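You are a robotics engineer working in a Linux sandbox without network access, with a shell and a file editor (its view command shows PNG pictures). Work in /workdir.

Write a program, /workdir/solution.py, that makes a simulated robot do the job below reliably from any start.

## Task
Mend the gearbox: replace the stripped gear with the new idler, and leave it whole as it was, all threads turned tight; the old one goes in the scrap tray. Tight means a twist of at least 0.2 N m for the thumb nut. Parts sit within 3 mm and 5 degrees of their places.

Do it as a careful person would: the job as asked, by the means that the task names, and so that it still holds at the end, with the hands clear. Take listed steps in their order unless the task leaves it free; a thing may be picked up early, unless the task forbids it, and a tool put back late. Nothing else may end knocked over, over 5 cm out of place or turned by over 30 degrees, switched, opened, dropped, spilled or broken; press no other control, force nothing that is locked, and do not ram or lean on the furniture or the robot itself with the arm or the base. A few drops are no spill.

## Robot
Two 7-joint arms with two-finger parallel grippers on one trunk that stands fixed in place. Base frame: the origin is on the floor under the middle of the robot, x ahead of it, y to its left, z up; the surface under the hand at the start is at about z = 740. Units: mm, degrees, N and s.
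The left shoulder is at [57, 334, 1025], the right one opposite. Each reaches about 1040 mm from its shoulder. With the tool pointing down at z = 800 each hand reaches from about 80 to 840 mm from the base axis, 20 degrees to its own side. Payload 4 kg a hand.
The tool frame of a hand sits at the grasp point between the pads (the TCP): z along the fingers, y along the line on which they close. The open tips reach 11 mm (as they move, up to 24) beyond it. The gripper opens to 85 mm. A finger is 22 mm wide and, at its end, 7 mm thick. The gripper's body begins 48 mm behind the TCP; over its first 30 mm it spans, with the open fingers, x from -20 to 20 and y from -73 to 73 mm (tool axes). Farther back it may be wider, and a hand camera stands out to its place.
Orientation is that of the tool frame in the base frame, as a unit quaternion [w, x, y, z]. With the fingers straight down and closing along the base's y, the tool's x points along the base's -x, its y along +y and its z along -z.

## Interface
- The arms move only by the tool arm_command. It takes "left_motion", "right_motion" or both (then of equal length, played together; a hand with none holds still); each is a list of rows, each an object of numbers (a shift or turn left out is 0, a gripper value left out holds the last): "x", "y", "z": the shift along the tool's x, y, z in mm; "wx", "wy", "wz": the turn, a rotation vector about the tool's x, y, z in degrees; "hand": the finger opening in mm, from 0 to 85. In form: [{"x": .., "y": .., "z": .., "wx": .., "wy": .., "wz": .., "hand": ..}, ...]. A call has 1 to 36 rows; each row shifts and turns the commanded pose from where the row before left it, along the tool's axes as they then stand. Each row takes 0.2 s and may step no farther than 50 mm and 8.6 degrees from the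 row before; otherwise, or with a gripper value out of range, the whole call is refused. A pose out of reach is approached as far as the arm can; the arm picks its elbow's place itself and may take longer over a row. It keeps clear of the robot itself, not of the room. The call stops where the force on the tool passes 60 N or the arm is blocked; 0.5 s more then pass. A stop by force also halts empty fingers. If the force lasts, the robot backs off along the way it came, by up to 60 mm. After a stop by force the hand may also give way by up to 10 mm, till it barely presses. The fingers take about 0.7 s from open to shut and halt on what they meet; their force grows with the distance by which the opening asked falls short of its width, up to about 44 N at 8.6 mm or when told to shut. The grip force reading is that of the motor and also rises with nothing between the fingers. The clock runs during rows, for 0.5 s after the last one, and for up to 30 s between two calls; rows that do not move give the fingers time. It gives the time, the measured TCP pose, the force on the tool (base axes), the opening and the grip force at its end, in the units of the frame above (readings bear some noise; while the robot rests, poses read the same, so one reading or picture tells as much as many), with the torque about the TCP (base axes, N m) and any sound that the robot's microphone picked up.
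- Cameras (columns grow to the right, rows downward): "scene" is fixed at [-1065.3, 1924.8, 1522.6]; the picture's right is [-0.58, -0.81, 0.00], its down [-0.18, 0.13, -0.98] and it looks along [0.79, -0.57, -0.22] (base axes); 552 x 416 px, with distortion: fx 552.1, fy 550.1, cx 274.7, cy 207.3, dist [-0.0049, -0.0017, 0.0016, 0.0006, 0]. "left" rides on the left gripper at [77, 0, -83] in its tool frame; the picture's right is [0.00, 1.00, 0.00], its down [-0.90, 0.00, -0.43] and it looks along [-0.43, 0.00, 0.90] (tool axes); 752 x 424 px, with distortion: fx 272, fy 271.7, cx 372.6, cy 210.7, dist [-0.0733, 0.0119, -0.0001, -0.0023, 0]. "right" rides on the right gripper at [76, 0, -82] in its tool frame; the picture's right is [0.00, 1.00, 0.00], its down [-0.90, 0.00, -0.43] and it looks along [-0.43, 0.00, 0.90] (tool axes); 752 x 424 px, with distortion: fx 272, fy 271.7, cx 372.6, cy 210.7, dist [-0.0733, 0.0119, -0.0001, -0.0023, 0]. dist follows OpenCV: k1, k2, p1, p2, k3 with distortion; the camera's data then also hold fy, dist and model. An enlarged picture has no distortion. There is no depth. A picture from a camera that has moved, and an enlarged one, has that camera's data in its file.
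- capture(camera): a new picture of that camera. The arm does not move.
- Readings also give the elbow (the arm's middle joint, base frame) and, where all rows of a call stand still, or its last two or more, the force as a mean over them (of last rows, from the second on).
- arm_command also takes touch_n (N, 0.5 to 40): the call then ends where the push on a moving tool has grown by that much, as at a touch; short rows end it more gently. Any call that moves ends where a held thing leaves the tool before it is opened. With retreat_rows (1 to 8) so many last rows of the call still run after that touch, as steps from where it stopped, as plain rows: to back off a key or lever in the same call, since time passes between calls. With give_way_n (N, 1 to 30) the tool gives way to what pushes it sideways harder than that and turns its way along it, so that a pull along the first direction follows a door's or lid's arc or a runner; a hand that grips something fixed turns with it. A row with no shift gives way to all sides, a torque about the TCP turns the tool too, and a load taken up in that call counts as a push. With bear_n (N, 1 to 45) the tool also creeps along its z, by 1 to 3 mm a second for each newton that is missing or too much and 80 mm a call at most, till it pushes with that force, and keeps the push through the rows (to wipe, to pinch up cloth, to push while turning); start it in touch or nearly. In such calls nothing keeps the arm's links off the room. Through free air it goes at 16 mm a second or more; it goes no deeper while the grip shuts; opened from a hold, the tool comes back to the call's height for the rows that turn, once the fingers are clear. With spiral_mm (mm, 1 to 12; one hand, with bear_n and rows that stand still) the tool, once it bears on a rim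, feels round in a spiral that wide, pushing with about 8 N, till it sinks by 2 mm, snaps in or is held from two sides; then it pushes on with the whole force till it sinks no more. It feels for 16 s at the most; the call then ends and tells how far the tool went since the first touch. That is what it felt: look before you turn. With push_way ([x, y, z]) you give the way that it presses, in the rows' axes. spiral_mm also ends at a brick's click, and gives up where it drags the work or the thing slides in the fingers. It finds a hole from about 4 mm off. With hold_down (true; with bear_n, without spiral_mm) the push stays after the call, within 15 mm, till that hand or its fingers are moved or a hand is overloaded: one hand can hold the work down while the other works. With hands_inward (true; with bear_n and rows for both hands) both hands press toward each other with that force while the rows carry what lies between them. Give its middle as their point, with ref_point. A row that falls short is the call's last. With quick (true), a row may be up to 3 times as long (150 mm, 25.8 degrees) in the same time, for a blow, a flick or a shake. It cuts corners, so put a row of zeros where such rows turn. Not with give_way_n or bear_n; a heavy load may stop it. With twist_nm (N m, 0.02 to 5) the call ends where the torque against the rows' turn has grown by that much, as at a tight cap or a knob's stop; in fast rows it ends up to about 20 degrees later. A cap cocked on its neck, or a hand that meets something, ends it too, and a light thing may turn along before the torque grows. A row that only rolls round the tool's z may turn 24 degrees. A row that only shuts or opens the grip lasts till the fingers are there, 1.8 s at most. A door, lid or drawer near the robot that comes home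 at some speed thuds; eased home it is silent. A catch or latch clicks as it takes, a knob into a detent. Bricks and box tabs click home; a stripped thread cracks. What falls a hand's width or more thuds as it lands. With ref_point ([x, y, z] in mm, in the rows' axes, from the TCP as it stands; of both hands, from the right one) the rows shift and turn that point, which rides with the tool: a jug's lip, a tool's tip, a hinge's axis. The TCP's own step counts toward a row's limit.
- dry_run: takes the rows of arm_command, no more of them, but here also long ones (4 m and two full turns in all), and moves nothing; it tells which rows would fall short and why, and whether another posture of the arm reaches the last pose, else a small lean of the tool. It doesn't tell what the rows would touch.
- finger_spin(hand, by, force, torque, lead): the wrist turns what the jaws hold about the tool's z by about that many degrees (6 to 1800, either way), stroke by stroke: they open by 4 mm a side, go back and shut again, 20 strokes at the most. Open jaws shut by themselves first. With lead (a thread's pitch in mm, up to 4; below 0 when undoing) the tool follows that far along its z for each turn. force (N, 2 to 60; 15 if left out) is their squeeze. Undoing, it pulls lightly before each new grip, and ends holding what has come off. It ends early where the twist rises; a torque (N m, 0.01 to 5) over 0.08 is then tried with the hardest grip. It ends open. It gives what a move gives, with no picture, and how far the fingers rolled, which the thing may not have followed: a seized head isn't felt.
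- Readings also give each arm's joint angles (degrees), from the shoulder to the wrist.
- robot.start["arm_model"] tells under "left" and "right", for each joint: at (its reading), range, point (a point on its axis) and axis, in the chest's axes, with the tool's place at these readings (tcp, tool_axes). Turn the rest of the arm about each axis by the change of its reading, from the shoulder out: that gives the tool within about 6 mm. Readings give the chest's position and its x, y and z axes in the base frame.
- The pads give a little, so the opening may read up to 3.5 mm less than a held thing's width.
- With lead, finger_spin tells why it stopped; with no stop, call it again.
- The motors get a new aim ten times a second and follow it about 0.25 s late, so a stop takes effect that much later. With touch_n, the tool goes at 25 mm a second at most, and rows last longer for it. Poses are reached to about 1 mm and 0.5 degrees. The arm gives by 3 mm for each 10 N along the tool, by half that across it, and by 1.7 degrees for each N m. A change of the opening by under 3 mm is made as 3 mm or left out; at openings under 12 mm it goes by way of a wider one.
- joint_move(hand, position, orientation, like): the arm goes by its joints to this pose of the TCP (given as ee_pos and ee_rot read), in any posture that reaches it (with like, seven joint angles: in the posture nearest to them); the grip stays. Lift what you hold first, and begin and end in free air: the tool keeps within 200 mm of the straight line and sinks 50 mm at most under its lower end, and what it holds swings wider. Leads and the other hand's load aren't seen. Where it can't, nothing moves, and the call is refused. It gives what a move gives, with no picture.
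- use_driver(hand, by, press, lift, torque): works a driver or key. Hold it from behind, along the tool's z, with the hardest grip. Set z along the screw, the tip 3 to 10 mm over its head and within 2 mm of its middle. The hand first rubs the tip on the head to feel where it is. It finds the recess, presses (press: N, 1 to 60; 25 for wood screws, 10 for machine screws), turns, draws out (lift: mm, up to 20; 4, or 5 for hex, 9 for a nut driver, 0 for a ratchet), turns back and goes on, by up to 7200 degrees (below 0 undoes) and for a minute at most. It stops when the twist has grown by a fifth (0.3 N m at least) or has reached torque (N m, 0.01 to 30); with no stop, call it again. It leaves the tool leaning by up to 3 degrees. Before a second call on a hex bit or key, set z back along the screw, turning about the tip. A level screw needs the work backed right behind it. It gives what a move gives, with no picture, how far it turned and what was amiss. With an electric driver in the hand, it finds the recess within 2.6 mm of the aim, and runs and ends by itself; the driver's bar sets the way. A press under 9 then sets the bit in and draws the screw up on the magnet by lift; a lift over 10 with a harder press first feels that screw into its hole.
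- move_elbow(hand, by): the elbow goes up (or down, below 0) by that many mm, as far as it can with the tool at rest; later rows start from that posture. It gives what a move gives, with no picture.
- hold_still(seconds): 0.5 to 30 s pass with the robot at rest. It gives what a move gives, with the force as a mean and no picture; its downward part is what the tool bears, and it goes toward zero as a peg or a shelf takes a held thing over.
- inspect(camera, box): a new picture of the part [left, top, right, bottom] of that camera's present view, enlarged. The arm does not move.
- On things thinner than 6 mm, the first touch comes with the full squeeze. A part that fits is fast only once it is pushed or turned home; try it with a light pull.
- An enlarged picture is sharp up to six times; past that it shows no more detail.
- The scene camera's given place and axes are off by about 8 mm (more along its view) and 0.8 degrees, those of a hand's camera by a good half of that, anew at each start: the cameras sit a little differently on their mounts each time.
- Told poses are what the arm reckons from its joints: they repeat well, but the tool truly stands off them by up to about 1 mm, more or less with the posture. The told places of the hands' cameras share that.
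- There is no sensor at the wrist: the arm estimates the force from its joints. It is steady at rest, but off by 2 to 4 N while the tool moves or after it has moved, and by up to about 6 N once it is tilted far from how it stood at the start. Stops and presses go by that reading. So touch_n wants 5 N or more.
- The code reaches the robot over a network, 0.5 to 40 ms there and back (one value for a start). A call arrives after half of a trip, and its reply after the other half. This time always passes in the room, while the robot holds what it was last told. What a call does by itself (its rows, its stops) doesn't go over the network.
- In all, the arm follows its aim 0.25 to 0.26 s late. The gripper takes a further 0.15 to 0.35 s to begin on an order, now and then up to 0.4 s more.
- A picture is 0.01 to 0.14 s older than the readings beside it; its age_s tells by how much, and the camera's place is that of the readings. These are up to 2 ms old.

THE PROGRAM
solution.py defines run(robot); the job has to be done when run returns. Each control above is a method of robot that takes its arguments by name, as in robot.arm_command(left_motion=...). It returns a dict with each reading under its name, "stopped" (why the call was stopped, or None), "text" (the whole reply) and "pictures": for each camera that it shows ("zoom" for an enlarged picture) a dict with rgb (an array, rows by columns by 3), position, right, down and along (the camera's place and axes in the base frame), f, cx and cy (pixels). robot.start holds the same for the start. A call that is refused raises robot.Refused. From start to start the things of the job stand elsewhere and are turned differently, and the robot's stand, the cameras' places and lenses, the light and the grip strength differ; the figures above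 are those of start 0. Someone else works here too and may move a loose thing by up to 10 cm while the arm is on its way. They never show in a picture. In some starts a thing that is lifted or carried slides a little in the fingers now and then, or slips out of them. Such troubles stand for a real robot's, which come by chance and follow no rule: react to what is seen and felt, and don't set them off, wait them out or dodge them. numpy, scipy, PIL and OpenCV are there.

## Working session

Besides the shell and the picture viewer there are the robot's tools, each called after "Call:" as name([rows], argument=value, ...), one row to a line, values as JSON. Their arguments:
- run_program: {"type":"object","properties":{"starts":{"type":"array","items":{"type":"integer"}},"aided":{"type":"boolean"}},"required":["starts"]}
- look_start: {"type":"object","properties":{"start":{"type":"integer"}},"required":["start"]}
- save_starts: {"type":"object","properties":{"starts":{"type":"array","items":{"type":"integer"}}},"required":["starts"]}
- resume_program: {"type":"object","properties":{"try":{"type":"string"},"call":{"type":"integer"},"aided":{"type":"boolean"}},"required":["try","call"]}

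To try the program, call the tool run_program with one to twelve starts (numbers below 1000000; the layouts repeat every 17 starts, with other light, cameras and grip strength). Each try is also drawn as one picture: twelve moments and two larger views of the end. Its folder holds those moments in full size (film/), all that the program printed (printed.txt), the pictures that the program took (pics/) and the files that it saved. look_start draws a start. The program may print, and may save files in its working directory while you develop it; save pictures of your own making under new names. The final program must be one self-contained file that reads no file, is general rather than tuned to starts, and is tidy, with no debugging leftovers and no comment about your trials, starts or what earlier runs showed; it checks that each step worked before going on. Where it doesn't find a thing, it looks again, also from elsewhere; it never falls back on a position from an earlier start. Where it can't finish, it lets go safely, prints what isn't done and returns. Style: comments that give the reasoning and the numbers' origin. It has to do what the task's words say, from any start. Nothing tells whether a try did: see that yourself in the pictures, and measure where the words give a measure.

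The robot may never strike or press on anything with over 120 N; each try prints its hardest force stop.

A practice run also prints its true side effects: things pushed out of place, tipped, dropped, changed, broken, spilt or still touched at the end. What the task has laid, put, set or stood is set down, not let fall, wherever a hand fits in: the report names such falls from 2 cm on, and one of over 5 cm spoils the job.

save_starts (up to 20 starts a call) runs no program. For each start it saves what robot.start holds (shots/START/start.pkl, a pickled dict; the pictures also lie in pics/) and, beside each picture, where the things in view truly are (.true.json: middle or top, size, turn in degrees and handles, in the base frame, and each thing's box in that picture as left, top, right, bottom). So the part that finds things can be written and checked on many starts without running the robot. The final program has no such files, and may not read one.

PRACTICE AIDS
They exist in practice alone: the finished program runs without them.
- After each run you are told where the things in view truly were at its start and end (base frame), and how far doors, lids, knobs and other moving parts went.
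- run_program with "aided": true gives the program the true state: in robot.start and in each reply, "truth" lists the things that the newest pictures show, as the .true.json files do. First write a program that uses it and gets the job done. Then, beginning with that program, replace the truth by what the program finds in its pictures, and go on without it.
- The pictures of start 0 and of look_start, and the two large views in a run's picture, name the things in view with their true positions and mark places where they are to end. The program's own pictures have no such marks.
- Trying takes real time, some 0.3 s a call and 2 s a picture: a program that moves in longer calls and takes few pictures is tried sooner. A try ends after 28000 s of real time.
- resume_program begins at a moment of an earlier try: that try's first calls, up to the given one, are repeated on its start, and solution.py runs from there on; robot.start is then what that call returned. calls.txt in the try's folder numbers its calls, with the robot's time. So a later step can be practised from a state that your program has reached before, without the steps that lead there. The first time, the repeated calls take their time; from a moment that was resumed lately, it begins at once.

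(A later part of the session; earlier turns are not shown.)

```bash
cd /workdir && cat src/60_job*; cat dev/build.py dev/drop_any.py dev/lib.py dev/log.sh
```

```text
# ---------------------------------------------------------------------------- the job
class Job(Worker):
    CLEAR_MATCH = 3.6           # a gearbox in plain view scores 4 to 5, other things under 3
    STROKE_MOST = 264.0         # eleven rows of rolling
    LOOSE_OPENING = NUT.width + 8
    SEATED = 3.0                # heights are good to 1.5 mm; a part that is caught stands 6 mm high or more

    def __init__(self, robot):
        super().__init__(robot)
        self.cover = self.old_gear = self.idler = None
        self.nuts, self.seated = {}, {}
        self.mesh_phase = None

    def steps(self):
        first, second = STUD_AT
        return [
            ("find the gearbox and calibrate the cameras", self.survey),
            ("take the first thumb nut off", lambda: self.take_nut_off(first)),
            ("take the second thumb nut off", lambda: self.take_nut_off(second)),
            ("take the cover off", self.take_cover_off),
            ("put the stripped gear in the scrap tray", self.scrap_old_gear),
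            ("fit the new idler", self.fit_idler),
            ("put the cover back", self.fit_cover),
            ("screw the first thumb nut tight", lambda: self.fit_nut(first)),
            ("screw the second thumb nut tight", lambda: self.fit_nut(second)),
            ("check the result and take the hands away", self.finish),
        ]

    # ---- getting to know the bench
    def survey(self):
        for hand in self.hands:
            hand.move([hand.pose.at_least(HIGH)], 30.0)
            if hand.is_contorted():
                hand.take_usual_posture()
        self.find_gearbox()
        self.update_map()
        for hand in self.hands[::-1]:
            self.calibrate(hand)
        self.box = self.hands[0].box
        self.update_map()
        self.list_parts()

    def find_gearbox(self):
        lookouts = [(hand, x, y, roll) for x, y, roll in ((450, 60, 60), (450, 380, 20), (560, 220, 200))
                    for hand in self.hands]
        while True:
            self.box, score = match_gearbox(self.views)
            dbg('gearbox', self.box, score)  #DBG
            if score > self.CLEAR_MATCH:
                return
            if not lookouts:
                raise Failed("no gearbox is to be seen")
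            hand, x, y, roll = lookouts.pop(0)
            self.use(hand)
            place = np.array([x, y * hand.side, HIGH])
            self.travel(hand, Pose(place, hand.yaw_at(place, roll), np.zeros(3)))
            self.views.append(hand.look())

    def update_map(self):
        things = {"gearbox": Footprint(self.box.middle, self.box.yaw, BOX_HALF, GEAR_SEAT + 3),
                  "gearbox top": Footprint(self.box.middle, self.box.yaw, COVER_HALF, NUT_SEAT + NUT.height)}
        self.map.survey(self.views, things)
        tray, share = match_tray(self.views, self.map.points, self.map.top)
        dbg('tray', tray, share)  #DBG
        if share > 0.5:
            self.tray = things["tray"] = tray
        for place, _ in round_patches(self.views, "white", 24, BENCH_Z + GEAR_FACE, self.map.points):
            if self.map.top[self.map.cells(place)] and self.map.is_low(place):
                things["idler"] = Footprint(place, 0.0, (IDLER.radius,) * 2, IDLER.height)
                break
        dbg('idler', things.get('idler'))  #DBG
        self.map.survey(self.views, things)
        dbg_map(self)  #DBG

    def calibrate(self, hand):
        """Look at the nuts and the knob from all sides. Rolling the wrist shows how the camera
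        sits beside the tool's axis, leaning it how far the camera is behind the fingertips."""
        self.use(hand)
        along = min(STUD_AT, key=lambda a: gap(self.box.point(a), hand.shoulder))
        focus, box, sightings, views = self.box.point(0.5 * along), self.box, [], []
        overview = self.viewpoint(hand, focus, 10, 0.0, HIGH - BENCH_Z)
        if overview is not None:
            self.travel(hand, overview, 85.0)
            self.views.append(hand.look())
            self.update_map()
        for stances in (((10, 0), (100, -20), (100, 0), (190, 0), (280, -20), (280, 0)),
                        ((235, 0), (145, -15), (145, 0), (55, 0), (10, 20))):
            for roll, lean in stances:
                pose = self.viewpoint(hand, focus, roll, lean)
                if pose is None:
                    continue
                self.travel(hand, pose, 85.0)
                views.append(hand.look())
                sightings += sight_marks(views[-1], box, 28.0 if len(views) < 4 else 12.0)
                if len(sightings) > 1:
                    box, _ = adjust(hand.eye, box, sightings)
            # Now that the places are known, find every face again, close to where it belongs.
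            sightings = [s for view in views for s in sight_marks(view, box, 3.0)]
            if len(sightings) < 2:
                continue
            box, misses = adjust(hand.eye, box, sightings)
            good = [s for s, miss in zip(sightings, misses) if miss < 0.6]
            dbg('calibrated', hand.name, hand.eye.error, box, len(views), misses.round(1))  #DBG
            dbg_save('cal_' + hand.name, (views, box))  #DBG
            if len(good) >= 8 and len({id(s[0]) for s in good}) >= 4:
                hand.box, _ = adjust(hand.eye, box, good)
                self.box = hand.box
                self.views += views
                return
        raise Failed(f"the {hand.name} camera couldn't be calibrated on the gearbox")

    def list_parts(self):
        box = self.box
        self.nuts = {along: Part(NUT, f"thumb nut {k + 1}", box.point(along, NUT_SEAT + NUT.height))
                     for k, along in enumerate(STUD_AT)}
        self.cover = Part(COVER, "cover", box.point(SHAFT_AT, COVER_SEAT + COVER.height), box.yaw)
        self.old_gear = Part(OLD_GEAR, "stripped gear", box.point(SHAFT_AT, GEAR_SEAT + OLD_GEAR.height))
        seen = self.map.things.get("idler")
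        self.idler = Part(IDLER, "idler", at_height(seen.middle if seen else box.middle, box.middle[2] + IDLER.height))
        self.parts = [*self.nuts.values(), self.cover, self.old_gear, self.idler]
        # Nothing is taken apart before the new gear has been seen.
        if seen is None:
            self.idler.astray = True
            self.approach(self.idler, None, None)
            self.map.note(self.idler.label, self.idler.footprint())
        # The cover needs the most room, so its place is booked before the nuts get theirs.
        plan = self.plan(COVER, [self.station_of(self.cover)])
        if plan is None:
            raise Failed("the cover is out of reach")
        station = self.free_station(self.cover, plan[0], plan[1], toward_robot(self.cover.face),
                                    self.leads_to(COVER, self.cover_station(self.box)))
        self.map.note(self.cover.label, Part(COVER, "", station.face, station.yaw).footprint())

    def cover_station(self, box):
        return Station(box.point(SHAFT_AT, COVER_SEAT + COVER.height), box.yaw, SMALL_LEAN, True)

    # ---- threads
    def nut_hand(self, along):
        face = self.box.point(along)
        return min(self.hands, key=lambda hand: gap(face, hand.shoulder))

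    def stroke_yaws(self, hand, face):
        """The widest range of yaw through which the hand can turn above a stud."""
        grip, yaws = planned_grip(NUT, 0), hand.yaws(face, 6.0)
        strains = np.array([self.strain(hand, grip.pose(face, yaw), hover=25.0) for yaw in yaws])
        if np.isfinite(strains.min()):
            for allowed in (4.0, 7.0, 20.0):
                runs, count = ndimage.label(strains < strains.min() + allowed)
                run = max((yaws[runs == k + 1] for k in range(count)), key=len)
                if run[-1] - run[0] >= (150 if allowed < 20 else 60):
                    spare = max(0.0, run[-1] - run[0] - self.STROKE_MOST) / 2
                    return run[0] + spare, run[-1] - spare
        raise Failed("the hand has no room to turn a thumb nut")

    def stand_over_nut(self, hand, along, rise, yaw):
        """Put the open fingers round the nut, with the tool on the stud's axis."""
        pose = planned_grip(NUT, 0).pose(hand.box.point(along, NUT_SEAT + NUT.height + rise), yaw)
        now = hand.pose
        if gap(now.place, pose.place) > 5 or abs(now.yaw - yaw) > 10 or now.place[2] > pose.place[2] + 10:
            self.travel(hand, pose.raised(28), NUT.width + 14)
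            hand.move([pose.raised(NUT.depth + 6)], 8.0)
            if hand.feel(pose) and hand.pose.place[2] > pose.place[2] + 3:
                raise Mishap("the fingers met something over the nut")
        hand.move([pose], 4.0)

    def nut_rise(self, hand, along):
        """How high the nut between the open fingers stands over its seat. Its size tells that,
        and so does its place in the picture, since it is on the stud's axis."""
        seat = hand.box.point(along, NUT_SEAT + NUT.height)
        guess = at_height(seat, hand.pose.to_world(planned_grip(NUT, 0).face)[2])
        view = hand.zoom(guess, 26.0)
        face = find_face(view, NUT.rings, guess, 4.0, 3, (0.0, 4.0, -4.0))
        if face.quality < 0.5 or gap(face.centre, seat) > 3:
            raise Mishap("the nut is not to be seen on its stud")
        place = view.camera()[0]
        ray = face.centre - place
        on_axis = place[2] + ray[2] * (ray[:2] @ (seat - place)[:2]) / (ray[:2] @ ray[:2])
        dbg('nut rise %.2f' % ((on_axis + face.centre[2]) / 2 - seat[2]), 'by size', face.centre - seat, 'q %.2f' % face.quality)  #DBG
        return float((on_axis + face.centre[2]) / 2 - seat[2])

    def stroke(self, hand, yaw):
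        """Shut on the nut and turn it till the tool has this yaw, following the thread."""
        stopped = hand.send([{"hand": 0.0}] + roll_rows(yaw - hand.pose.yaw, THREAD_PITCH))
        dbg('stroke', hand.pose.place, 'yaw %.0f' % hand.pose.yaw, 'w', hand.opening, hand.readings[hand.name + '_wrist_force'], hand.readings[hand.name + '_wrist_torque'][2], stopped or '')  #DBG
        if stopped or abs(hand.opening - NUT.width) > 3.5:
            raise Mishap(f"the nut wasn't turned ({stopped or 'it is not between the fingers'})")

    def wind_back(self, hand, yaw):
        stopped = hand.send([{"hand": self.LOOSE_OPENING}] + roll_rows(yaw - hand.pose.yaw))
        if stopped:
            raise Mishap(f"turning the open hand back was cut short ({stopped})")

    def comes_up(self, hand):
        """A light pull: 4 mm up is 13 N on the arm's springs. Tells whether the nut follows."""
        before = hand.pose.place[2]
        hand.send([{"z": -2.0}] * 2 + [{}] * 2)
        dbg('pull %.1f' % (hand.pose.place[2] - before))  #DBG
        if hand.pose.place[2] - before > 2.2:
            return True
        hand.send([{"z": 2.0}] * 2)
        return False

    def is_on_stud(self, along):
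        seat = self.box.point(along, NUT_SEAT + NUT.height)
        self.recover(self.nuts[along], seat)
        return gap(self.nuts[along].face, seat) < 4 and self.nuts[along].face[2] > seat[2] - 5

    def take_nut_off(self, along):
        nut, hand = self.nuts[along], self.nut_hand(along)
        if self.is_on_stud(along):
            self.unscrew(hand, along)
        else:
            hand = self.take(nut)
        self.lay_aside_for(hand, Station(hand.box.point(along, NUT_SEAT + NUT.height), None, (0,), True))

    def unscrew(self, hand, along):
        """Turn the nut up its thread, stroke by stroke, and end holding it."""
        nut, seat = self.nuts[along], hand.box.point(along, NUT_SEAT + NUT.height)
        low, high = self.stroke_yaws(hand, seat)
        self.use(hand)
        self.stand_over_nut(hand, along, 0.0, low)
        rise = self.nut_rise(hand, along)
        self.seated.setdefault(along, rise)
        rise -= self.seated[along]
        while rise < THREAD_LENGTH + 2:
            self.stroke(hand, high)
            rise += THREAD_PITCH * (high - low) / 360
            if rise > THREAD_LENGTH and self.comes_up(hand):
                hand.part, hand.grip = nut, planned_grip(NUT, 0)
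                self.lift(hand)
                return
            self.wind_back(hand, low)
            self.stand_over_nut(hand, along, min(rise, THREAD_LENGTH), low)
        raise Mishap(f"{nut.label} is still on its thread")

    def fit_nut(self, along):
        nut, hand = self.nuts[along], self.nut_hand(along)
        seat = hand.box.point(along, NUT_SEAT + NUT.height)
        low, high = self.stroke_yaws(hand, seat)
        if not self.is_on_stud(along):
            self.take(nut, Station(seat, None, (0,), True), [hand])
            self.start_thread(hand, along, low, high)
        self.tighten(hand, along, low, high)

    def start_thread(self, hand, along, low, high):
        """Lower the nut onto the stud and turn it about its own axis till a pull shows it fast."""
        nut, start = hand.part, hand.box.point(along, NUT_SEAT + NUT.height + THREAD_LENGTH)
        self.lower_onto(hand, start, lambda grip: high, STUD_TOP - NUT_SEAT - THREAD_LENGTH)
        # 1.5 mm on the arm's springs is a push of 5 N, which keeps the threads in touch.
        face = hand.pose.to_world(hand.grip.face) - 1.5 * UP
        drop = THREAD_PITCH * (high - low) / 360
        stopped = hand.move([hand.grip.pose(face - share * drop * UP, high + share * (low - high))
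                             for share in np.linspace(0, 1, int((high - low) / 8) + 1)], 2.0)
        hand.send([{"z": -1.5}])
        if stopped or self.comes_up(hand):
            self.lift(hand)
            raise Mishap(f"{nut.label} didn't take the thread")
        hand.part, nut.face = None, start - drop * UP
        self.wind_back(hand, high)

    def tighten(self, hand, along, low, high):
        """Turn the nut down till the fingers, with their whole force, slip on it. That takes
        0.3 to 0.5 N m, more than the 0.2 asked for and too little to harm the thread.
        The arm's torque estimate is too coarse to show this, so the camera does: the nut is as
        low as it was at first, and further turning doesn't lower it. Heights repeat to about
        0.15 mm, so they are compared over more than a millimetre of thread."""
        nut, seat = self.nuts[along], hand.box.point(along, NUT_SEAT + NUT.height)
        drop = THREAD_PITCH * (high - low) / 360
        self.use(hand)
        self.stand_over_nut(hand, along, nut.face[2] - seat[2], high)
        rise = self.nut_rise(hand, along) - self.seated[along]
        for _ in range(TRIES):
            strokes = max(int(round(rise / drop)), int(np.ceil(1.1 / drop)))
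            for done in range(1, strokes + 1):
                self.stroke(hand, low)
                self.wind_back(hand, high)
                self.stand_over_nut(hand, along, max(rise - done * drop, drop / 2), high)
            before, rise = rise, self.nut_rise(hand, along) - self.seated[along]
            nut.face = seat + max(rise, 0.0) * UP
            if before - rise < strokes * drop / 2 and before < 2:
                if rise > 1.2:
                    break
                hand.move([hand.pose.raised(NUT.depth + 14)], 8.0)
                return
        raise Failed(f"{nut.label} doesn't go down to its seat")

    # ---- fitting parts on pins
    def lower_onto(self, hand, seat, yaw_for, entry):
        """Lower the held part over its pins till its face is at the seat; entry is how far above
        the seat it meets them. The chamfers catch it from about 1.5 mm off. If it lands on the
        pins, it is measured again and then tried a little to each side."""
        part = hand.part
        for shift in ((0, 0), (0, 0), (1.5, 0), (-1.5, 0), (0, 1.5), (0, -1.5)):
            self.travel(hand, hand.grip.pose(seat, yaw_for(hand.grip)).raised(entry + 12))
            if not self.check_grip(hand) or np.linalg.norm(hand.grip.tilt) > 12:
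                break
            pose = hand.grip.pose(seat + [*shift, 0], yaw_for(hand.grip))
            # Two short legs: the second takes out what the joints' friction left of the first.
            hand.move([pose.raised(entry + 8)], 6.0)
            hand.move([pose.raised(entry + 4)], 4.0)
            for force in (TOUCH, NUDGE, NUDGE):
                off = hand.pose.place - pose.place  #DBG
                hand.feel(hand.pose._replace(place=at_height(hand.pose.place, pose.place[2] - 6)), force)
                above = hand.pose.place[2] - pose.place[2]
                dbg('lowered', part.label, force, 'above %.1f' % above, 'off before', off[:2], 'after', (hand.pose.place - pose.place)[:2], 'yaw off %.1f' % (hand.pose.yaw - pose.yaw))  #DBG
                if part.kind is IDLER and self.SEATED < above < entry - 10:
                    above = self.mesh(hand, seat, pose)
                if above < self.SEATED:
                    return
            self.lift(hand)
        raise Mishap(f"the {part.label} doesn't go down to its seat")

    def mesh(self, hand, seat, pose):
        """The idler rests on the other gears' teeth: turn it to and fro under a light push till
        the teeth find their gaps. Gives how far it is still above the seat."""
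        for by in (4, 8, -4, -8, 12, -12, 20, -20):
            height = hand.pose.place[2] - pose.place[2]
            hand.move([hand.grip.pose(seat, pose.yaw + by).raised(height - 1.0)], 2.0)
            hand.feel(hand.grip.pose(seat, pose.yaw + by).raised(-4))
            above = hand.pose.place[2] - pose.place[2]
            dbg('mesh', by, 'above %.1f' % above)  #DBG
            if above < self.SEATED:
                break
        return above

    def is_seated(self, hand, part, seat):
        """After letting go: the part's face is where it belongs."""
        part.face = seat
        view = hand.zoom(seat, 36.0)
        face = find_face(view, part.kind.rings, seat, 6.0, 3)
        dbg('seated?', part.label, face.centre - seat, 'q %.2f' % face.quality)  #DBG
        return face.quality > 0.4 and gap(face.centre, seat) < 2.5 and abs(face.centre[2] - seat[2]) < 3.5

    # ---- cover and gears
    def take_cover_off(self):
        hand = self.take(self.cover)
        self.lay_aside_for(hand, self.cover_station(hand.box))

    def find_tray(self, views):
        """Bring the tray's place up to date. Tells whether it is still where it was thought to be.
        The fingers and what they hold may hide half of it."""
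        last = self.tray
        tray, share = match_tray(views, self.map.points, self.map.top) if views else (None, 0.0)
        dbg('tray', tray, share)  #DBG
        if share < 0.35:
            self.tray = None
            raise Mishap("the scrap tray is not to be seen")
        self.tray = tray
        self.map.note("tray", tray)
        return last is not None and gap(tray.middle, last.middle) < 12

    def tray_station(self):
        face = at_height(self.tray.middle, self.box.middle[2] + TRAY_FLOOR + OLD_GEAR.height)
        return Station(face, None, ANY_LEAN[:9], True)

    def is_in_tray(self, part):
        return self.tray is not None and self.tray.beyond(part.face) < -10

    def scrap_old_gear(self):
        gear = self.old_gear
        if self.tray is None:
            self.find_tray(self.views_of(self.box.middle, (20, 110, 200), 300.0))
        if self.mesh_phase is None:
            # Its teeth show how the new gear's have to stand to mesh with both neighbours.
            self.approach(gear, self.tray_station(), None)
            self.mesh_phase = gear.yaw
        hand = self.take(gear, self.tray_station())
        for _ in range(TRIES):
            pose = self.best_pose(hand, hand.grip, self.tray_station())[1]
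            if pose is None:
                break
            self.travel(hand, pose.raised(40))
            if self.find_tray([hand.look()]) and self.set_down(hand, self.tray_station()):
                hand.move([hand.pose.raised(20)], 10.0, 60.0)
                self.find_tray([hand.look()])
                if self.examine(hand, gear) and self.is_in_tray(gear):
                    return
                break
        raise Mishap("the stripped gear isn't in the tray")

    def fit_idler(self):
        seat_for = lambda box: box.point(SHAFT_AT, GEAR_SEAT + IDLER.height)
        hand = self.take(self.idler, Station(seat_for(self.box), None, SMALL_LEAN, True))
        seat = seat_for(hand.box)
        station = Station(seat, self.mesh_phase, SMALL_LEAN, True)
        pose = self.best_pose(hand, hand.grip, station, 360 / TEETH)[1]
        if pose is None:
            raise Mishap("the idler's shaft is out of reach with this grip")
        self.lower_onto(hand, seat, lambda grip: pose.yaw + wrap(self.mesh_phase - grip.twist - pose.yaw, 360 / TEETH),
                        SHAFT_TOP - GEAR_SEAT)
        self.release(hand)
        if not self.is_seated(hand, self.idler, seat):
            raise Mishap("the idler is not on its seat")

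    def fit_cover(self):
        hand = self.take(self.cover, self.cover_station(self.box))
        station = self.cover_station(hand.box)
        pose = self.best_pose(hand, hand.grip, station)[1]
        if pose is None:
            raise Mishap("the cover's place is out of reach with this grip")
        self.lower_onto(hand, station.face, lambda grip: pose.yaw + wrap(station.yaw - grip.twist - pose.yaw),
                        STUD_TOP - COVER_SEAT)
        self.release(hand)
        if not self.is_seated(hand, self.cover, station.face):
            raise Mishap("the cover is not on its seat")

    def finish(self):
        for hand in self.hands:
            self.park(hand)

    # ---- running the steps
    def persist(self, step):
        """Do a step, and after a mishap free the hands and do it again. A slip is nobody's
        mistake and is less likely to recur the same way, so it counts for less."""
        setbacks = 0.0
        while setbacks < TRIES:
            try:
                return step()
            except Mishap as mishap:
                print(f"Trying again: {mishap}.")
                dbg('MISHAP', mishap)  #DBG
                setbacks += 0.25 if isinstance(mishap, Slip) else 1.0
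                self.free_hands()
        raise Failed("it went wrong too often")

    def free_hands(self):
        for hand in self.hands:
            if hand.part is not None:
                try:
                    self.lay_aside(hand)
                except Mishap as mishap:
                    print(f"While setting it down: {mishap}.")
            if hand.part is None and hand.pose.place[2] < BENCH_Z + 110:
                if hand.opening > EMPTY:
                    hand.set_opening(max(hand.opening, self.LOOSE_OPENING))
                hand.move([hand.pose.raised(30)], 8.0)

    def give_up(self):
        """Leave nothing in the hands and nothing touched, as far as that can be done."""
        def let_go():
            for hand in self.hands:
                if hand.part is not None:
                    hand.feel(hand.pose.raised(-120))
                    self.release(hand)

        for action in (self.free_hands, let_go, *(lambda h=hand: self.park(h) for hand in self.hands)):
            try:
                action()
            except (Failed, Mishap, self.hands[0].robot.Refused) as trouble:
                print(f"While clearing up: {trouble}.")


def run(robot):
    job = Job(robot)
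    steps = job.steps()
    for number, (name, step) in enumerate(steps):
        try:
            dbg('=====', name)  #DBG
            job.persist(step)
        except Exception as trouble:    # whatever it is, the hands must be left safe
            dbg(traceback.format_exc())  #DBG
            print(f"Stopped: {trouble}. Not done: " + "; ".join(name for name, _ in steps[number:]) + ".")
            job.give_up()
            return
    print("Done: the new idler is in, the gearbox is closed and tight, the stripped gear is in the tray.")
import glob,sys,re
s=''.join(open(f).read() for f in sorted(glob.glob('/workdir/src/*.py')))
if 'final' in sys.argv:
    s=''.join(l for l in s.splitlines(True) if not l.rstrip().endswith('#DBG'))
else:
    s+=open('/workdir/dev/debug_tail.py').read()
    if len(sys.argv)>1: s+=open(sys.argv[1]).read()
open('/workdir/solution.py','w').write(s)
compile(s,'solution.py','exec'); print(len(s.splitlines()),'lines')


def drop(job, hand, rng, ends):
    """Test only: let go of the part somewhere along a carry, at the height of a real one."""
    a, b = ends
    share = rng.uniform(0, 1.0)
    spot = a + share * (b - a) + np.r_[rng.uniform(-8, 8, 2), 0]
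    way = heading(bearing(b - a) + rng.choice([0, 180]))
    pose = hand.grip.pose(at_height(spot, hand.bench + hand.part.kind.height + 35 + (1 - share) * 35), hand.pose.yaw)
    job.travel(hand, pose._replace(place=pose.place - 15 * way))
    now = hand.pose
    lift = max(0, max(job.map.lift_needed(job.outline(hand, now._replace(place=now.place + k * way))) for k in (10, 20, 30, 40)))
    hand.move([now.raised(lift)], 10.0)
    now = hand.pose
    rows = hand.rows_through([(now._replace(place=now.place + 40 * way), 13.0)])
    rows[0]['hand'] = hand.opening + 5
    part, hand.part = hand.part, None
    hand.send(rows + [{}] * 6)
    hand.part = part
    dbg('DROPPED at', hand.pose.place)
    try: hand.lose_part()
    except Mishap: pass
    job.free_hands()

def _run(robot):
    job = Job(robot)
    rng = np.random.default_rng(int(abs(robot.start['left_ee_pos'][0]) * 1000 + robot.start['right_ee_pos'][2] * 10))
    steps = job.steps()
    def drops(part, a, b, n):
        for k in range(n):
            def step():
                hand = job.take(part)
                dbg('RECOVERED', part.label, k)
                drop(job, hand, rng, (at_height(a, 740), at_height(b, 740)))
            job.persist(step)
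    for number, (name, step) in enumerate(steps):
        try:
            dbg('=====', name)
            job.persist(step)
            if number == 3:
                drops(job.cover, job.box.point(SHAFT_AT), job.cover.face, DROPS[0])
                job.persist(lambda: job.lay_aside_for(job.take(job.cover), job.cover_station(job.box)))
                job.approach(job.old_gear, None, None); job.mesh_phase = job.old_gear.yaw + PHASE_ERROR
                drops(job.old_gear, job.box.point(SHAFT_AT), job.tray.middle, DROPS[1])
            if number == 4:
                drops(job.idler, job.box.point(SHAFT_AT), job.idler.face, DROPS[2])
            if number == 6: break
        except Exception as f:
            print('FAILED', name, f); dbg('FAILED', traceback.format_exc()); job.give_up(); return
    print('all recovered')
DROPS, PHASE_ERROR = (2, 2, 2), 7.0
import pickle,json,sys,glob,time
exec(''.join(open(f).read() for f in sorted(glob.glob('/workdir/src/*.py'))))
np.set_printoptions(suppress=True,precision=2,linewidth=200)
def dbg(*a): pass
def dbg_save(*a): pass
def dbg_map(*a): pass
def load(run):
    start,reps=pickle.load(open(f'/workdir/runs/{run}/replies.pkl','rb'))
    return start,reps
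def picture(reps,n):
    (k,p),=reps[n-1][2]['pictures'].items()
    return dict(p,rgb=cv2.imdecode(p['rgb'],1))
def eyes(run):
    out={}
    for h in ('left','right'):
        pics,err,tint,box=pickle.load(open(f'/workdir/runs/{run}/cal_{h}.pkl','rb'))
        e=Eye(); e.error=err; e.bench_tint=tint; out[h]=(e,Box(*box),[View(p,e) for p in pics])
    return out
def view_at(run,reps,n,E=None):
    E=E or eyes(run); return View(picture(reps,n),E[reps[n-1][1]['camera']][0])
def sheet(tiles,cols,out='/tmp/a.png'):
    tiles=list(tiles)
    while len(tiles)%cols: tiles.append(tiles[0]*0)
    cv2.imwrite(out,np.vstack([np.hstack(tiles[k:k+cols]) for k in range(0,len(tiles),cols)]))
#!/bin/bash
# usage: log.sh run [pattern to drop]
grep -v "pic call\|${2:-zzzz}" /workdir/runs/$1/log.txt | sed 's/array//g; s/Footprint//; s/np.float64//g; s/  */ /g' | cut -c1-${W:-170}
```

```bash
cd /workdir && cat dev/debug_tail.py && python3 dev/build.py
```

```text
# ======================================================================== development only
import pickle, time, traceback
np.set_printoptions(suppress=True, precision=2, linewidth=220)
_T = {'t': 0.0}
_log = open('log.txt', 'w')
def dbg(*a):
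    print('%4.0f' % _T['t'], *a, file=_log); _log.flush()
def dbg_save(name, obj):
    views, box = obj
    pickle.dump(([v.picture for v in views], views[0].eye.error, views[0].eye.bench_tint, tuple(box)), open(name + '.pkl', 'wb'))
def dbg_map(job):
    m = job.map
    h = m.ground.copy()
    im = np.zeros(h.shape + (3,), np.uint8)
    im[m.top > 0] = (60, 60, 60); im[m.bare] = (60, 140, 60)
    im[h > 0] = np.stack([h * 0 + 255, 255 - h * 0.9, h * 0.9], -1)[h > 0].astype(np.uint8)
    for p in m.things.values(): im[m.covered(p)] = im[m.covered(p)] // 2 + np.array([0, 0, 120], np.uint8)
    cv2.imwrite('map.png', cv2.resize(im[::-1, ::-1], None, fx=2, fy=2, interpolation=cv2.INTER_NEAREST))
_view_init = View.__init__
def _init(self, picture, eye):
    _view_init(self, picture, eye); self.picture = picture
View.__init__ = _init
class Spy:
    def __init__(s, robot):
        s._r = robot; s.start = robot.start; s.Refused = robot.Refused; s.replies = []; s.npic = 0
    def __getattr__(s, name):
        def call(**kw):
            r = getattr(s._r, name)(**kw)
            _T['t'] = r.get('time', _T['t'])
            s.replies.append((name, kw, r))
            extra = [x for x in r['text'].split('\n') if not x.startswith(('left_', 'right_', 'chest', 'time', 'left joints', 'right joints'))]
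            if name == 'arm_command':
                extra = [x for x in extra if 'changed by as much' not in x]
                if extra: dbg('   call', len(s.replies), extra)
            elif name in ('capture', 'inspect'):
                dbg('   pic call', len(s.replies), name)
            return r
        return call
_run = run
def run(robot):
    spy = Spy(robot)
    t0 = time.process_time()
    try:
        _run(spy)
    except Exception:
        print(traceback.format_exc()[-900:])
    print('time', _T['t'], 'calls', len(spy.replies), 'cpu %.0f' % (time.process_time() - t0))
    reps = []
    for name, kw, r in spy.replies:
        r = dict(r)
        if 'pictures' in r: r['pictures'] = {k: dict(v, rgb=cv2.imencode('.png', v['rgb'])[1]) for k, v in r['pictures'].items()}
        reps.append((name, kw, r))
    pickle.dump((dict(robot.start), reps), open('replies.pkl', 'wb'))
_LIES = []
def dbg_lie(job, hand, part, guess, views, lie):
    middle = lie.face - lie.axis * part.kind.height / 2
    truth = hand.robot.replies[-1][2].get('truth') or []
    name = {'cover': 'gearbox cover'}.get(part.kind.name, part.kind.name)
    if part.kind is COVER: middle = middle - SHAFT_AT * lie.frame[:, 0]
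    near = sorted((t for t in truth if t['name'] == name), key=lambda t: gap(t['centre'], middle))[:1]
    t = near[0] if near else None
    dbg('LIE', len(_LIES), part.label, middle.round(1), 'slant %.0f az %.0f q %.2f' % (slant(lie.axis), bearing(lie.axis), lie.quality), ('| err %s tilt %s' % ((middle - t['centre']).round(0), t['tilt'])) if t else '')
    wipe = [np.array(s) for o in job.parts if o is not part and not o.astray for s in o.shapes()[:len(o.kind.body)]]
    _LIES.append(dict(kind=part.kind.name, guess=guess, pics=[dict(v.picture, rgb=cv2.imencode('.png', v.rgb)[1]) for v in views], err=hand.eye.error, tint=hand.eye.bench_tint, bench=hand.bench, box=tuple(job.box), wipe=wipe, truth=t, lie=tuple(lie)))
    pickle.dump(_LIES, open('lies.pkl', 'wb'))
2121 lines
```

Call:
run_program(starts=[1,5,18,20,21,7,19,23])

```text
start 1: the program ran to its end; ended at 834 s after 323 calls; force stops 0; side effects: none; picture: runs/021_start1/film.png
truly, at the start (base frame, mm): output gear middle [630.0, -72.0, 778.0], turned -90.0 degrees; idler middle [724.0, 110.0, 751.0], turned -145.0 degrees; gearbox cover middle [630.0, -35.0, 799.0], turned -90.0 degrees; thumb nut middle [630.0, 49.0, 805.0], turned -90.0 degrees; thumb nut middle [630.0, -119.0, 805.0], turned -90.0 degrees; stripped gear middle [630.0, -22.0, 778.0], turned -83.0 degrees; steer scrap top [640.0, -255.0, 744.0], turned -90.0 degrees; scrap tray middle [640.0, -255.0, 752.0], turned -90.0 degrees; drive shoe middle [570.0, 335.0, 759.0], turned -90.0 degrees; sampler barrel middle [655.0, 305.0, 780.0], turned -90.0 degrees
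truly, at the end (base frame, mm): output gear middle [630.0, -72.0, 778.0], turned -90.0 degrees; idler middle [630.0, -22.0, 778.0], turned -142.0 degrees; gearbox cover middle [630.0, -35.0, 799.0], turned -90.0 degrees; thumb nut middle [630.0, 49.0, 805.0], turned -180.0 degrees; thumb nut middle [630.0, -119.0, 805.0], turned 111.0 degrees; stripped gear middle [640.0, -259.0, 755.0], turned -98.0 degrees; steer scrap top [640.0, -255.0, 744.0], turned -90.0 degrees; drive shoe middle [570.0, 335.0, 759.0], turned -90.0 degrees; sampler barrel middle [655.0, 305.0, 780.0], turned -90.0 degrees
Trying again: the thumb nut slipped out of the fingers.
Done: the new idler is in, the gearbox is closed and tight, the stripped gear is in the tray.
time 834.2 calls 323 cpu 22

start 5: the program ran to its end; ended at 678 s after 261 calls; force stops 0; side effects: none; picture: runs/021_start5/film.png
truly, at the start (base frame, mm): output gear middle [630.0, -72.0, 778.0], turned -90.0 degrees; idler middle [725.0, -50.0, 751.0], turned 11.0 degrees; gearbox cover middle [630.0, -35.0, 799.0], turned -90.0 degrees; thumb nut middle [630.0, 49.0, 805.0], turned -90.0 degrees; thumb nut middle [630.0, -119.0, 805.0], turned -90.0 degrees; stripped gear middle [630.0, -22.0, 778.0], turned -83.0 degrees; steer scrap top [640.0, -255.0, 744.0], turned -90.0 degrees; scrap tray middle [640.0, -255.0, 752.0], turned -90.0 degrees; drive shoe middle [570.0, 335.0, 759.0], turned -90.0 degrees; sampler barrel middle [655.0, 305.0, 780.0], turned -90.0 degrees
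truly, at the end (base frame, mm): output gear middle [630.0, -72.0, 778.0], turned -90.0 degrees; idler middle [630.0, -22.0, 778.0], turned 8.0 degrees; gearbox cover middle [630.0, -36.0, 799.0], turned -90.0 degrees; thumb nut middle [630.0, 49.0, 805.0], turned -57.0 degrees; thumb nut middle [630.0, -119.0, 805.0], turned 99.0 degrees; stripped gear middle [636.0, -256.0, 755.0], turned -98.0 degrees; steer scrap top [640.0, -255.0, 744.0], turned -90.0 degrees; drive shoe middle [570.0, 335.0, 759.0], turned -90.0 degrees; sampler barrel middle [655.0, 305.0, 780.0], turned -90.0 degrees
Done: the new idler is in, the gearbox is closed and tight, the stripped gear is in the tray.
time 677.5 calls 261 cpu 16

start 18: the program ran to its end; ended at 762 s after 293 calls; force stops 0; side effects: none; picture: runs/021_start18/film.png
truly, at the start (base frame, mm): output gear middle [630.0, -72.0, 778.0], turned -90.0 degrees; idler middle [724.0, 111.0, 751.0], turned -145.0 degrees; gearbox cover middle [630.0, -35.0, 799.0], turned -90.0 degrees; thumb nut middle [630.0, 49.0, 805.0], turned -90.0 degrees; thumb nut middle [630.0, -119.0, 805.0], turned -90.0 degrees; stripped gear middle [630.0, -21.0, 778.0], turned -83.0 degrees; steer scrap top [640.0, -255.0, 744.0], turned -90.0 degrees; drive shoe middle [570.0, 335.0, 759.0], turned -90.0 degrees; sampler barrel middle [655.0, 305.0, 780.0], turned -90.0 degrees; scrap tray middle [640.0, -255.0, 752.0], turned -90.0 degrees
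truly, at the end (base frame, mm): output gear middle [630.0, -72.0, 778.0], turned -90.0 degrees; idler middle [630.0, -21.0, 778.0], turned -141.0 degrees; gearbox cover middle [630.0, -35.0, 799.0], turned -90.0 degrees; thumb nut middle [630.0, 49.0, 805.0], turned -96.0 degrees; thumb nut middle [630.0, -119.0, 805.0], turned 111.0 degrees; stripped gear middle [640.0, -256.0, 755.0], turned -98.0 degrees; steer scrap top [640.0, -255.0, 744.0], turned -90.0 degrees; drive shoe middle [570.0, 335.0, 759.0], turned -90.0 degrees; sampler barrel middle [655.0, 305.0, 780.0], turned -90.0 degrees
Trying again: the thumb nut slipped out of the fingers.
Done: the new idler is in, the gearbox is closed and tight, the stripped gear is in the tray.
time 762.3 calls 293 cpu 19

start 20: the program ran to its end; ended at 723 s after 262 calls; force stops 0; side effects: none; picture: runs/021_start20/film.png
truly, at the start (base frame, mm): output gear middle [680.0, 28.0, 778.0], turned -90.0 degrees; idler middle [584.0, 131.0, 751.0], turned -134.0 degrees; gearbox cover middle [680.0, 65.0, 799.0], turned -90.0 degrees; thumb nut middle [680.0, 149.0, 805.0], turned -90.0 degrees; thumb nut middle [680.0, -19.0, 805.0], turned -90.0 degrees; stripped gear middle [680.0, 78.0, 778.0], turned -83.0 degrees; steer scrap top [690.0, -155.0, 744.0], turned -90.0 degrees; scrap tray middle [690.0, -155.0, 752.0], turned -90.0 degrees; drive shoe middle [620.0, 435.0, 759.0], turned -90.0 degrees
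truly, at the end (base frame, mm): output gear middle [680.0, 28.0, 778.0], turned -90.0 degrees; idler middle [680.0, 78.0, 778.0], turned -128.0 degrees; gearbox cover middle [680.0, 64.0, 799.0], turned -90.0 degrees; thumb nut middle [680.0, 149.0, 805.0], turned -59.0 degrees; thumb nut middle [680.0, -19.0, 805.0], turned 114.0 degrees; stripped gear middle [687.0, -156.0, 755.0], turned -97.0 degrees; steer scrap top [690.0, -155.0, 744.0], turned -90.0 degrees; drive shoe middle [620.0, 435.0, 759.0], turned -90.0 degrees; sampler barrel middle [705.0, 405.0, 780.0], turned -90.0 degrees
Done: the new idler is in, the gearbox is closed and tight, the stripped gear is in the tray.
time 722.8 calls 262 cpu 16

start 21: the program ran to its end; ended at 728 s after 265 calls; force stops 0; side effects: none; picture: runs/021_start21/film.png
truly, at the start (base frame, mm): output gear middle [680.0, 28.0, 778.0], turned -90.0 degrees; idler middle [598.0, 110.0, 751.0], turned 61.0 degrees; gearbox cover middle [680.0, 65.0, 799.0], turned -90.0 degrees; thumb nut middle [680.0, 149.0, 805.0], turned -90.0 degrees; thumb nut middle [680.0, -19.0, 805.0], turned -90.0 degrees; stripped gear middle [680.0, 78.0, 778.0], turned -83.0 degrees; steer scrap top [690.0, -155.0, 744.0], turned -90.0 degrees; scrap tray middle [690.0, -155.0, 752.0], turned -90.0 degrees
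truly, at the end (base frame, mm): output gear middle [680.0, 28.0, 778.0], turned -90.0 degrees; idler middle [680.0, 78.0, 778.0], turned 68.0 degrees; gearbox cover middle [680.0, 65.0, 799.0], turned -90.0 degrees; thumb nut middle [680.0, 149.0, 805.0], turned -58.0 degrees; thumb nut middle [680.0, -19.0, 805.0], turned 119.0 degrees; stripped gear middle [689.0, -156.0, 755.0], turned -98.0 degrees; steer scrap top [690.0, -155.0, 744.0], turned -90.0 degrees; drive shoe middle [620.0, 435.0, 759.0], turned -90.0 degrees; sampler barrel middle [705.0, 405.0, 780.0], turned -90.0 degrees
Done: the new idler is in, the gearbox is closed and tight, the stripped gear is in the tray.
time 727.7 calls 265 cpu 15

start 7: the program ran to its end; ended at 729 s after 284 calls; force stops 0; side effects: none; picture: runs/021_start7/film.png
truly, at the start (base frame, mm): output gear middle [630.0, -122.0, 778.0], turned -90.0 degrees; idler middle [542.0, -159.0, 751.0], turned 67.0 degrees; gearbox cover middle [630.0, -85.0, 799.0], turned -90.0 degrees; thumb nut middle [630.0, -1.0, 805.0], turned -90.0 degrees; thumb nut middle [630.0, -169.0, 805.0], turned -90.0 degrees; stripped gear middle [630.0, -72.0, 778.0], turned -83.0 degrees; steer scrap top [730.0, -25.0, 744.0], turned -73.0 degrees; drive shoe middle [570.0, 285.0, 759.0], turned -90.0 degrees; sampler barrel middle [655.0, 255.0, 780.0], turned -90.0 degrees; scrap tray middle [730.0, -25.0, 752.0], turned -73.0 degrees
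truly, at the end (base frame, mm): output gear middle [630.0, -122.0, 778.0], turned -90.0 degrees; idler middle [630.0, -72.0, 778.0], turned 68.0 degrees; gearbox cover middle [630.0, -86.0, 799.0], turned -90.0 degrees; thumb nut middle [630.0, -1.0, 805.0], turned -117.0 degrees; thumb nut middle [630.0, -169.0, 805.0], turned -72.0 degrees; stripped gear middle [731.0, -29.0, 755.0], turned -67.0 degrees; steer scrap top [730.0, -25.0, 744.0], turned -73.0 degrees; drive shoe middle [570.0, 285.0, 759.0], turned -90.0 degrees; sampler barrel middle [655.0, 255.0, 780.0], turned -90.0 degrees
Trying again: the thumb nut 1 doesn't go down to its seat.
Done: the new idler is in, the gearbox is closed and tight, the stripped gear is in the tray.
time 729.0 calls 284 cpu 17

start 19: the program ran to its end; ended at 811 s after 381 calls; force stops 0; side effects: none; picture: runs/021_start19/film.png
truly, at the start (base frame, mm): output gear middle [630.0, 28.0, 778.0], turned -90.0 degrees; idler middle [545.0, 8.0, 751.0], turned -57.0 degrees; gearbox cover middle [630.0, 65.0, 799.0], turned -90.0 degrees; thumb nut middle [630.0, 149.0, 805.0], turned -90.0 degrees; thumb nut middle [630.0, -19.0, 805.0], turned -90.0 degrees; stripped gear middle [630.0, 78.0, 778.0], turned -83.0 degrees; steer scrap top [640.0, -155.0, 744.0], turned -90.0 degrees; leaflet middle [796.0, 142.0, 873.0], turned -87.0 degrees; sampler barrel middle [655.0, 405.0, 780.0], turned -90.0 degrees; drive shoe middle [570.0, 435.0, 759.0], turned -90.0 degrees; scrap tray middle [640.0, -155.0, 752.0], turned -90.0 degrees
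truly, at the end (base frame, mm): output gear middle [630.0, 28.0, 778.0], turned -90.0 degrees; idler middle [630.0, 78.0, 778.0], turned -51.0 degrees; gearbox cover middle [630.0, 65.0, 799.0], turned -90.0 degrees; thumb nut middle [630.0, 149.0, 805.0], turned -3.0 degrees; thumb nut middle [630.0, -19.0, 805.0], turned -98.0 degrees; stripped gear middle [635.0, -156.0, 755.0], turned -83.0 degrees; steer scrap top [640.0, -155.0, 744.0], turned -90.0 degrees; drive shoe middle [570.0, 435.0, 759.0], turned -90.0 degrees; sampler barrel middle [655.0, 405.0, 780.0], turned -90.0 degrees
Trying again: the fingers missed the cover.
Done: the new idler is in, the gearbox is closed and tight, the stripped gear is in the tray.
time 811.5 calls 381 cpu 28

start 23: the program ran to its end; ended at 933 s after 372 calls; force stops 0; side effects: none; picture: runs/021_start23/film.png
truly, at the start (base frame, mm): output gear middle [630.0, 28.0, 778.0], turned -90.0 degrees; idler middle [537.0, 92.0, 751.0], turned -56.0 degrees; gearbox cover middle [630.0, 65.0, 799.0], turned -90.0 degrees; thumb nut middle [630.0, 149.0, 805.0], turned -90.0 degrees; thumb nut middle [630.0, -19.0, 805.0], turned -90.0 degrees; stripped gear middle [630.0, 78.0, 778.0], turned -83.0 degrees; steer scrap top [640.0, -155.0, 744.0], turned -90.0 degrees; drive shoe middle [570.0, 435.0, 759.0], turned -90.0 degrees; sampler barrel middle [655.0, 405.0, 780.0], turned -90.0 degrees; scrap tray middle [640.0, -155.0, 752.0], turned -90.0 degrees
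truly, at the end (base frame, mm): output gear middle [630.0, 28.0, 778.0], turned -90.0 degrees; idler middle [630.0, 78.0, 778.0], turned -54.0 degrees; gearbox cover middle [630.0, 64.0, 799.0], turned -90.0 degrees; thumb nut middle [630.0, 149.0, 805.0], turned -58.0 degrees; thumb nut middle [630.0, -19.0, 805.0], turned 112.0 degrees; stripped gear middle [635.0, -153.0, 755.0], turned -83.0 degrees; steer scrap top [640.0, -155.0, 744.0], turned -90.0 degrees; drive shoe middle [570.0, 435.0, 759.0], turned -90.0 degrees; sampler barrel middle [655.0, 405.0, 780.0], turned -90.0 degrees
Done: the new idler is in, the gearbox is closed and tight, the stripped gear is in the tray.
time 932.6 calls 372 cpu 43
```

```bash
cd /workdir && W=170 dev/log.sh 021_start23 "travel\|stroke\|calibrated\|   call" | head -120
```

```text
 0 ===== find the gearbox and calibrate the cameras
 2 gearbox Box(middle=([629., 65., 740.]), yaw=88.0) 5.282723426818848
 2 tray (middle=([ 644., -156., 740.]), yaw=90, half=(55.0, 45.0), height=25.0) 0.9981489777565002
 2 idler (middle=([532., 92., 750.]), yaw=0.0, half=(26.0, 26.0), height=22.5)
 8 tray (middle=([ 640., -156., 740.]), yaw=90, half=(55.0, 45.0), height=25.0) 0.9981663823127747
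 8 idler (middle=([532., 92., 750.]), yaw=0.0, half=(26.0, 26.0), height=22.5)
 36 tray (middle=([ 640., -156., 740.]), yaw=90, half=(55.0, 45.0), height=25.0) 0.9983487129211426
 36 idler (middle=([540., 92., 750.]), yaw=0.0, half=(26.0, 26.0), height=22.5)
 53 tray (middle=([ 640., -156., 740.]), yaw=90, half=(55.0, 45.0), height=25.0) 0.9988938570022583
 53 idler (middle=([536., 92., 750.]), yaw=0.0, half=(26.0, 26.0), height=22.5)
 53 ===== take the first thumb nut off
 67 nut rise 0.54 by size [-0.52 0.47 0.8 ] q 0.97
 163 pull 2.6
 170 set down thumb nut 1 [588. 232. 759.49] above -0.9 True
 173 ===== take the second thumb nut off
 193 nut rise 1.26 by size [ 0.3 -0.3 1.49] q 0.99
 288 pull 2.9
 296 set down thumb nut 2 [540. -20. 757.89] above -1.0 True
 298 ===== take the cover off
 309 examine cover [629.37 78.26 809.16] [-0.6 0.42 0.67] q 1.00
 309 bush 0 q 0.90 dist 50.40
 314 close cover [0.83 0.42 0.01] w 22.0 force 47.2 False
 323 set down cover [719.94 89.4 758.49] above -0.5 True
 325 ===== put the stripped gear in the scrap tray
 338 examine stripped gear [628.67 78.13 791.5 ] [-1.3 0.29 1.52] q 0.67
 338 teeth 7.27 clear 0.67
 339 examine stripped gear [629. 78.39 791.95] [-0.45 0.03 1.96] q 0.71
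 339 teeth 7.30 clear 0.70
 344 close stripped gear [ 0.32 -0.3 0.31] w 19.6 force 47.7 False
 351 tray (middle=([ 636., -152., 740.]), yaw=96, half=(55.0, 45.0), height=25.0) 0.63005530834198
 355 set down stripped gear [ 636. -152. 766.99] above 0.3 True
 359 tray (middle=([ 644., -156., 740.]), yaw=84, half=(55.0, 45.0), height=25.0) 0.7845610976219177
 359 examine stripped gear [ 634.73 -152.24 766.86] [-2.02 0.6 -0.13] q 0.69
 359 teeth 6.99 clear 0.60
 359 ===== fit the new idler
 370 examine idler [536.61 91.55 763.72] [ 0.61 -0.45 0.73] q 0.69
 370 teeth 4.81 clear 0.80
 375 close idler [-0.14 0.03 0.61] w 19.6 force 47.3 False
 379 grip idler [ 0.18 0.18 -0.08] tilt 0.7 q 0.76 w 19.6
 379 teeth in hand 7.00 (expected 6.98) clear 0.56
 384 lowered idler 7.0 above 0.4 off before [-0.23 -1.15] after [-0.03 0.15] yaw off 0.3
 387 seated? idler [-0.53 0.18 0.62] q 0.79
 387 ===== put the cover back
 389 examine cover [703.48 31.18 759.05] [-17.47 -58.22 0.56] q 0.29
 396 candidates cover [(0.59, ([698., -13.])), (0.56, ([701., 29.])), (0.48, ([653., -16.])), (0.47, ([611., 157.])), (0.42, ([613., -38.]))]
 406 bush 0 q 0.41 dist 53.66
 406 bush 20 q 0.42 dist 57.81
 406 bush -20 q 0.54 dist 58.36
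 406 bush 40 q 0.33 dist 56.54
 406 bush -40 q 0.42 dist 57.48
 406 bush 60 q 0.22 dist 41.76
 406 bush -60 q 0.31 dist 57.23
 406 bush 80 q 0.78 dist 49.33
 406 bush 40 q 0.19 dist 54.42
 406 bush 60 q 0.44 dist 36.66
 406 bush -60 q 0.27 dist 41.90
 406 bush 80 q 0.28 dist 58.04
 406 bush -80 q 0.31 dist 43.60
 406 bush 100 q 0.28 dist 39.36
 406 bush -100 q 0.31 dist 43.39
 406 bush 120 q 0.20 dist 48.49
 406 bush -120 q 0.26 dist 49.93
 406 bush 140 q 0.20 dist 48.75
 406 bush -140 q 0.26 dist 61.37
 406 bush 160 q 0.34 dist 45.56
 406 bush -160 q 0.00 dist 59.55
 406 bush 180 q 0.28 dist 45.77
 406 bush 40 q 0.20 dist 51.58
 406 bush 60 q 0.28 dist 54.17
 406 bush -60 q 0.34 dist 61.94
 406 bush 80 q 0.53 dist 43.02
 406 bush -80 q 0.50 dist 54.51
 406 bush 100 q 0.54 dist 42.99
 406 bush -100 q 0.38 dist 45.43
 406 bush 120 q 0.42 dist 48.33
 406 bush -120 q 0.33 dist 53.05
 406 bush 140 q 0.44 dist 48.32
 406 bush -140 q 0.22 dist 47.34
 406 bush 160 q 0.38 dist 38.34
 406 bush -160 q 0.33 dist 41.92
 406 bush 180 q 0.31 dist 39.43
 406 bush 40 q 0.17 dist 54.37
 406 bush 60 q 0.40 dist 36.51
 406 bush -60 q 0.32 dist 41.79
 406 bush 80 q 0.27 dist 57.76
 406 bush -80 q 0.31 dist 43.34
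 406 bush 100 q 0.21 dist 52.64
 406 bush -100 q 0.31 dist 43.33
 406 bush 120 q 0.22 dist 48.28
 406 bush -120 q 0.26 dist 49.82
 406 bush 140 q 0.22 dist 48.25
 406 bush -140 q 0.24 dist 61.46
 406 bush 160 q 0.31 dist 45.52
 406 bush -160 q 0.17 dist 59.62
 406 bush 180 q 0.29 dist 45.51
 406 bush 40 q 0.22 dist 51.60
 406 bush 60 q 0.31 dist 53.75
 406 bush -60 q 0.44 dist 38.62
 406 bush 80 q 0.44 dist 41.90
 406 bush -80 q 0.49 dist 55.22
 406 bush 100 q 0.55 dist 42.55
 406 bush -100 q 0.42 dist 46.24
 406 bush 120 q 0.38 dist 47.73
 406 bush -120 q 0.40 dist 52.94
 406 bush 140 q 0.38 dist 47.66
 406 bush -140 q 0.23 dist 46.81
 406 bush 160 q 0.24 dist 48.17
 406 bush -160 q 0.33 dist 41.46
 406 bush 180 q 0.33 dist 40.93
 406 bush 40 q 0.19 dist 54.66
 406 bush 60 q 0.38 dist 36.65
 406 bush -60 q 0.27 dist 41.81
 406 bush 80 q 0.27 dist 57.41
 406 bush -80 q 0.31 dist 43.31
 406 bush 100 q 0.21 dist 52.32
 406 bush -100 q 0.30 dist 43.32
 406 bush 120 q 0.21 dist 48.08
 406 bush -120 q 0.24 dist 49.85
 406 bush 140 q 0.23 dist 48.27
 406 bush -140 q 0.23 dist 61.45
```

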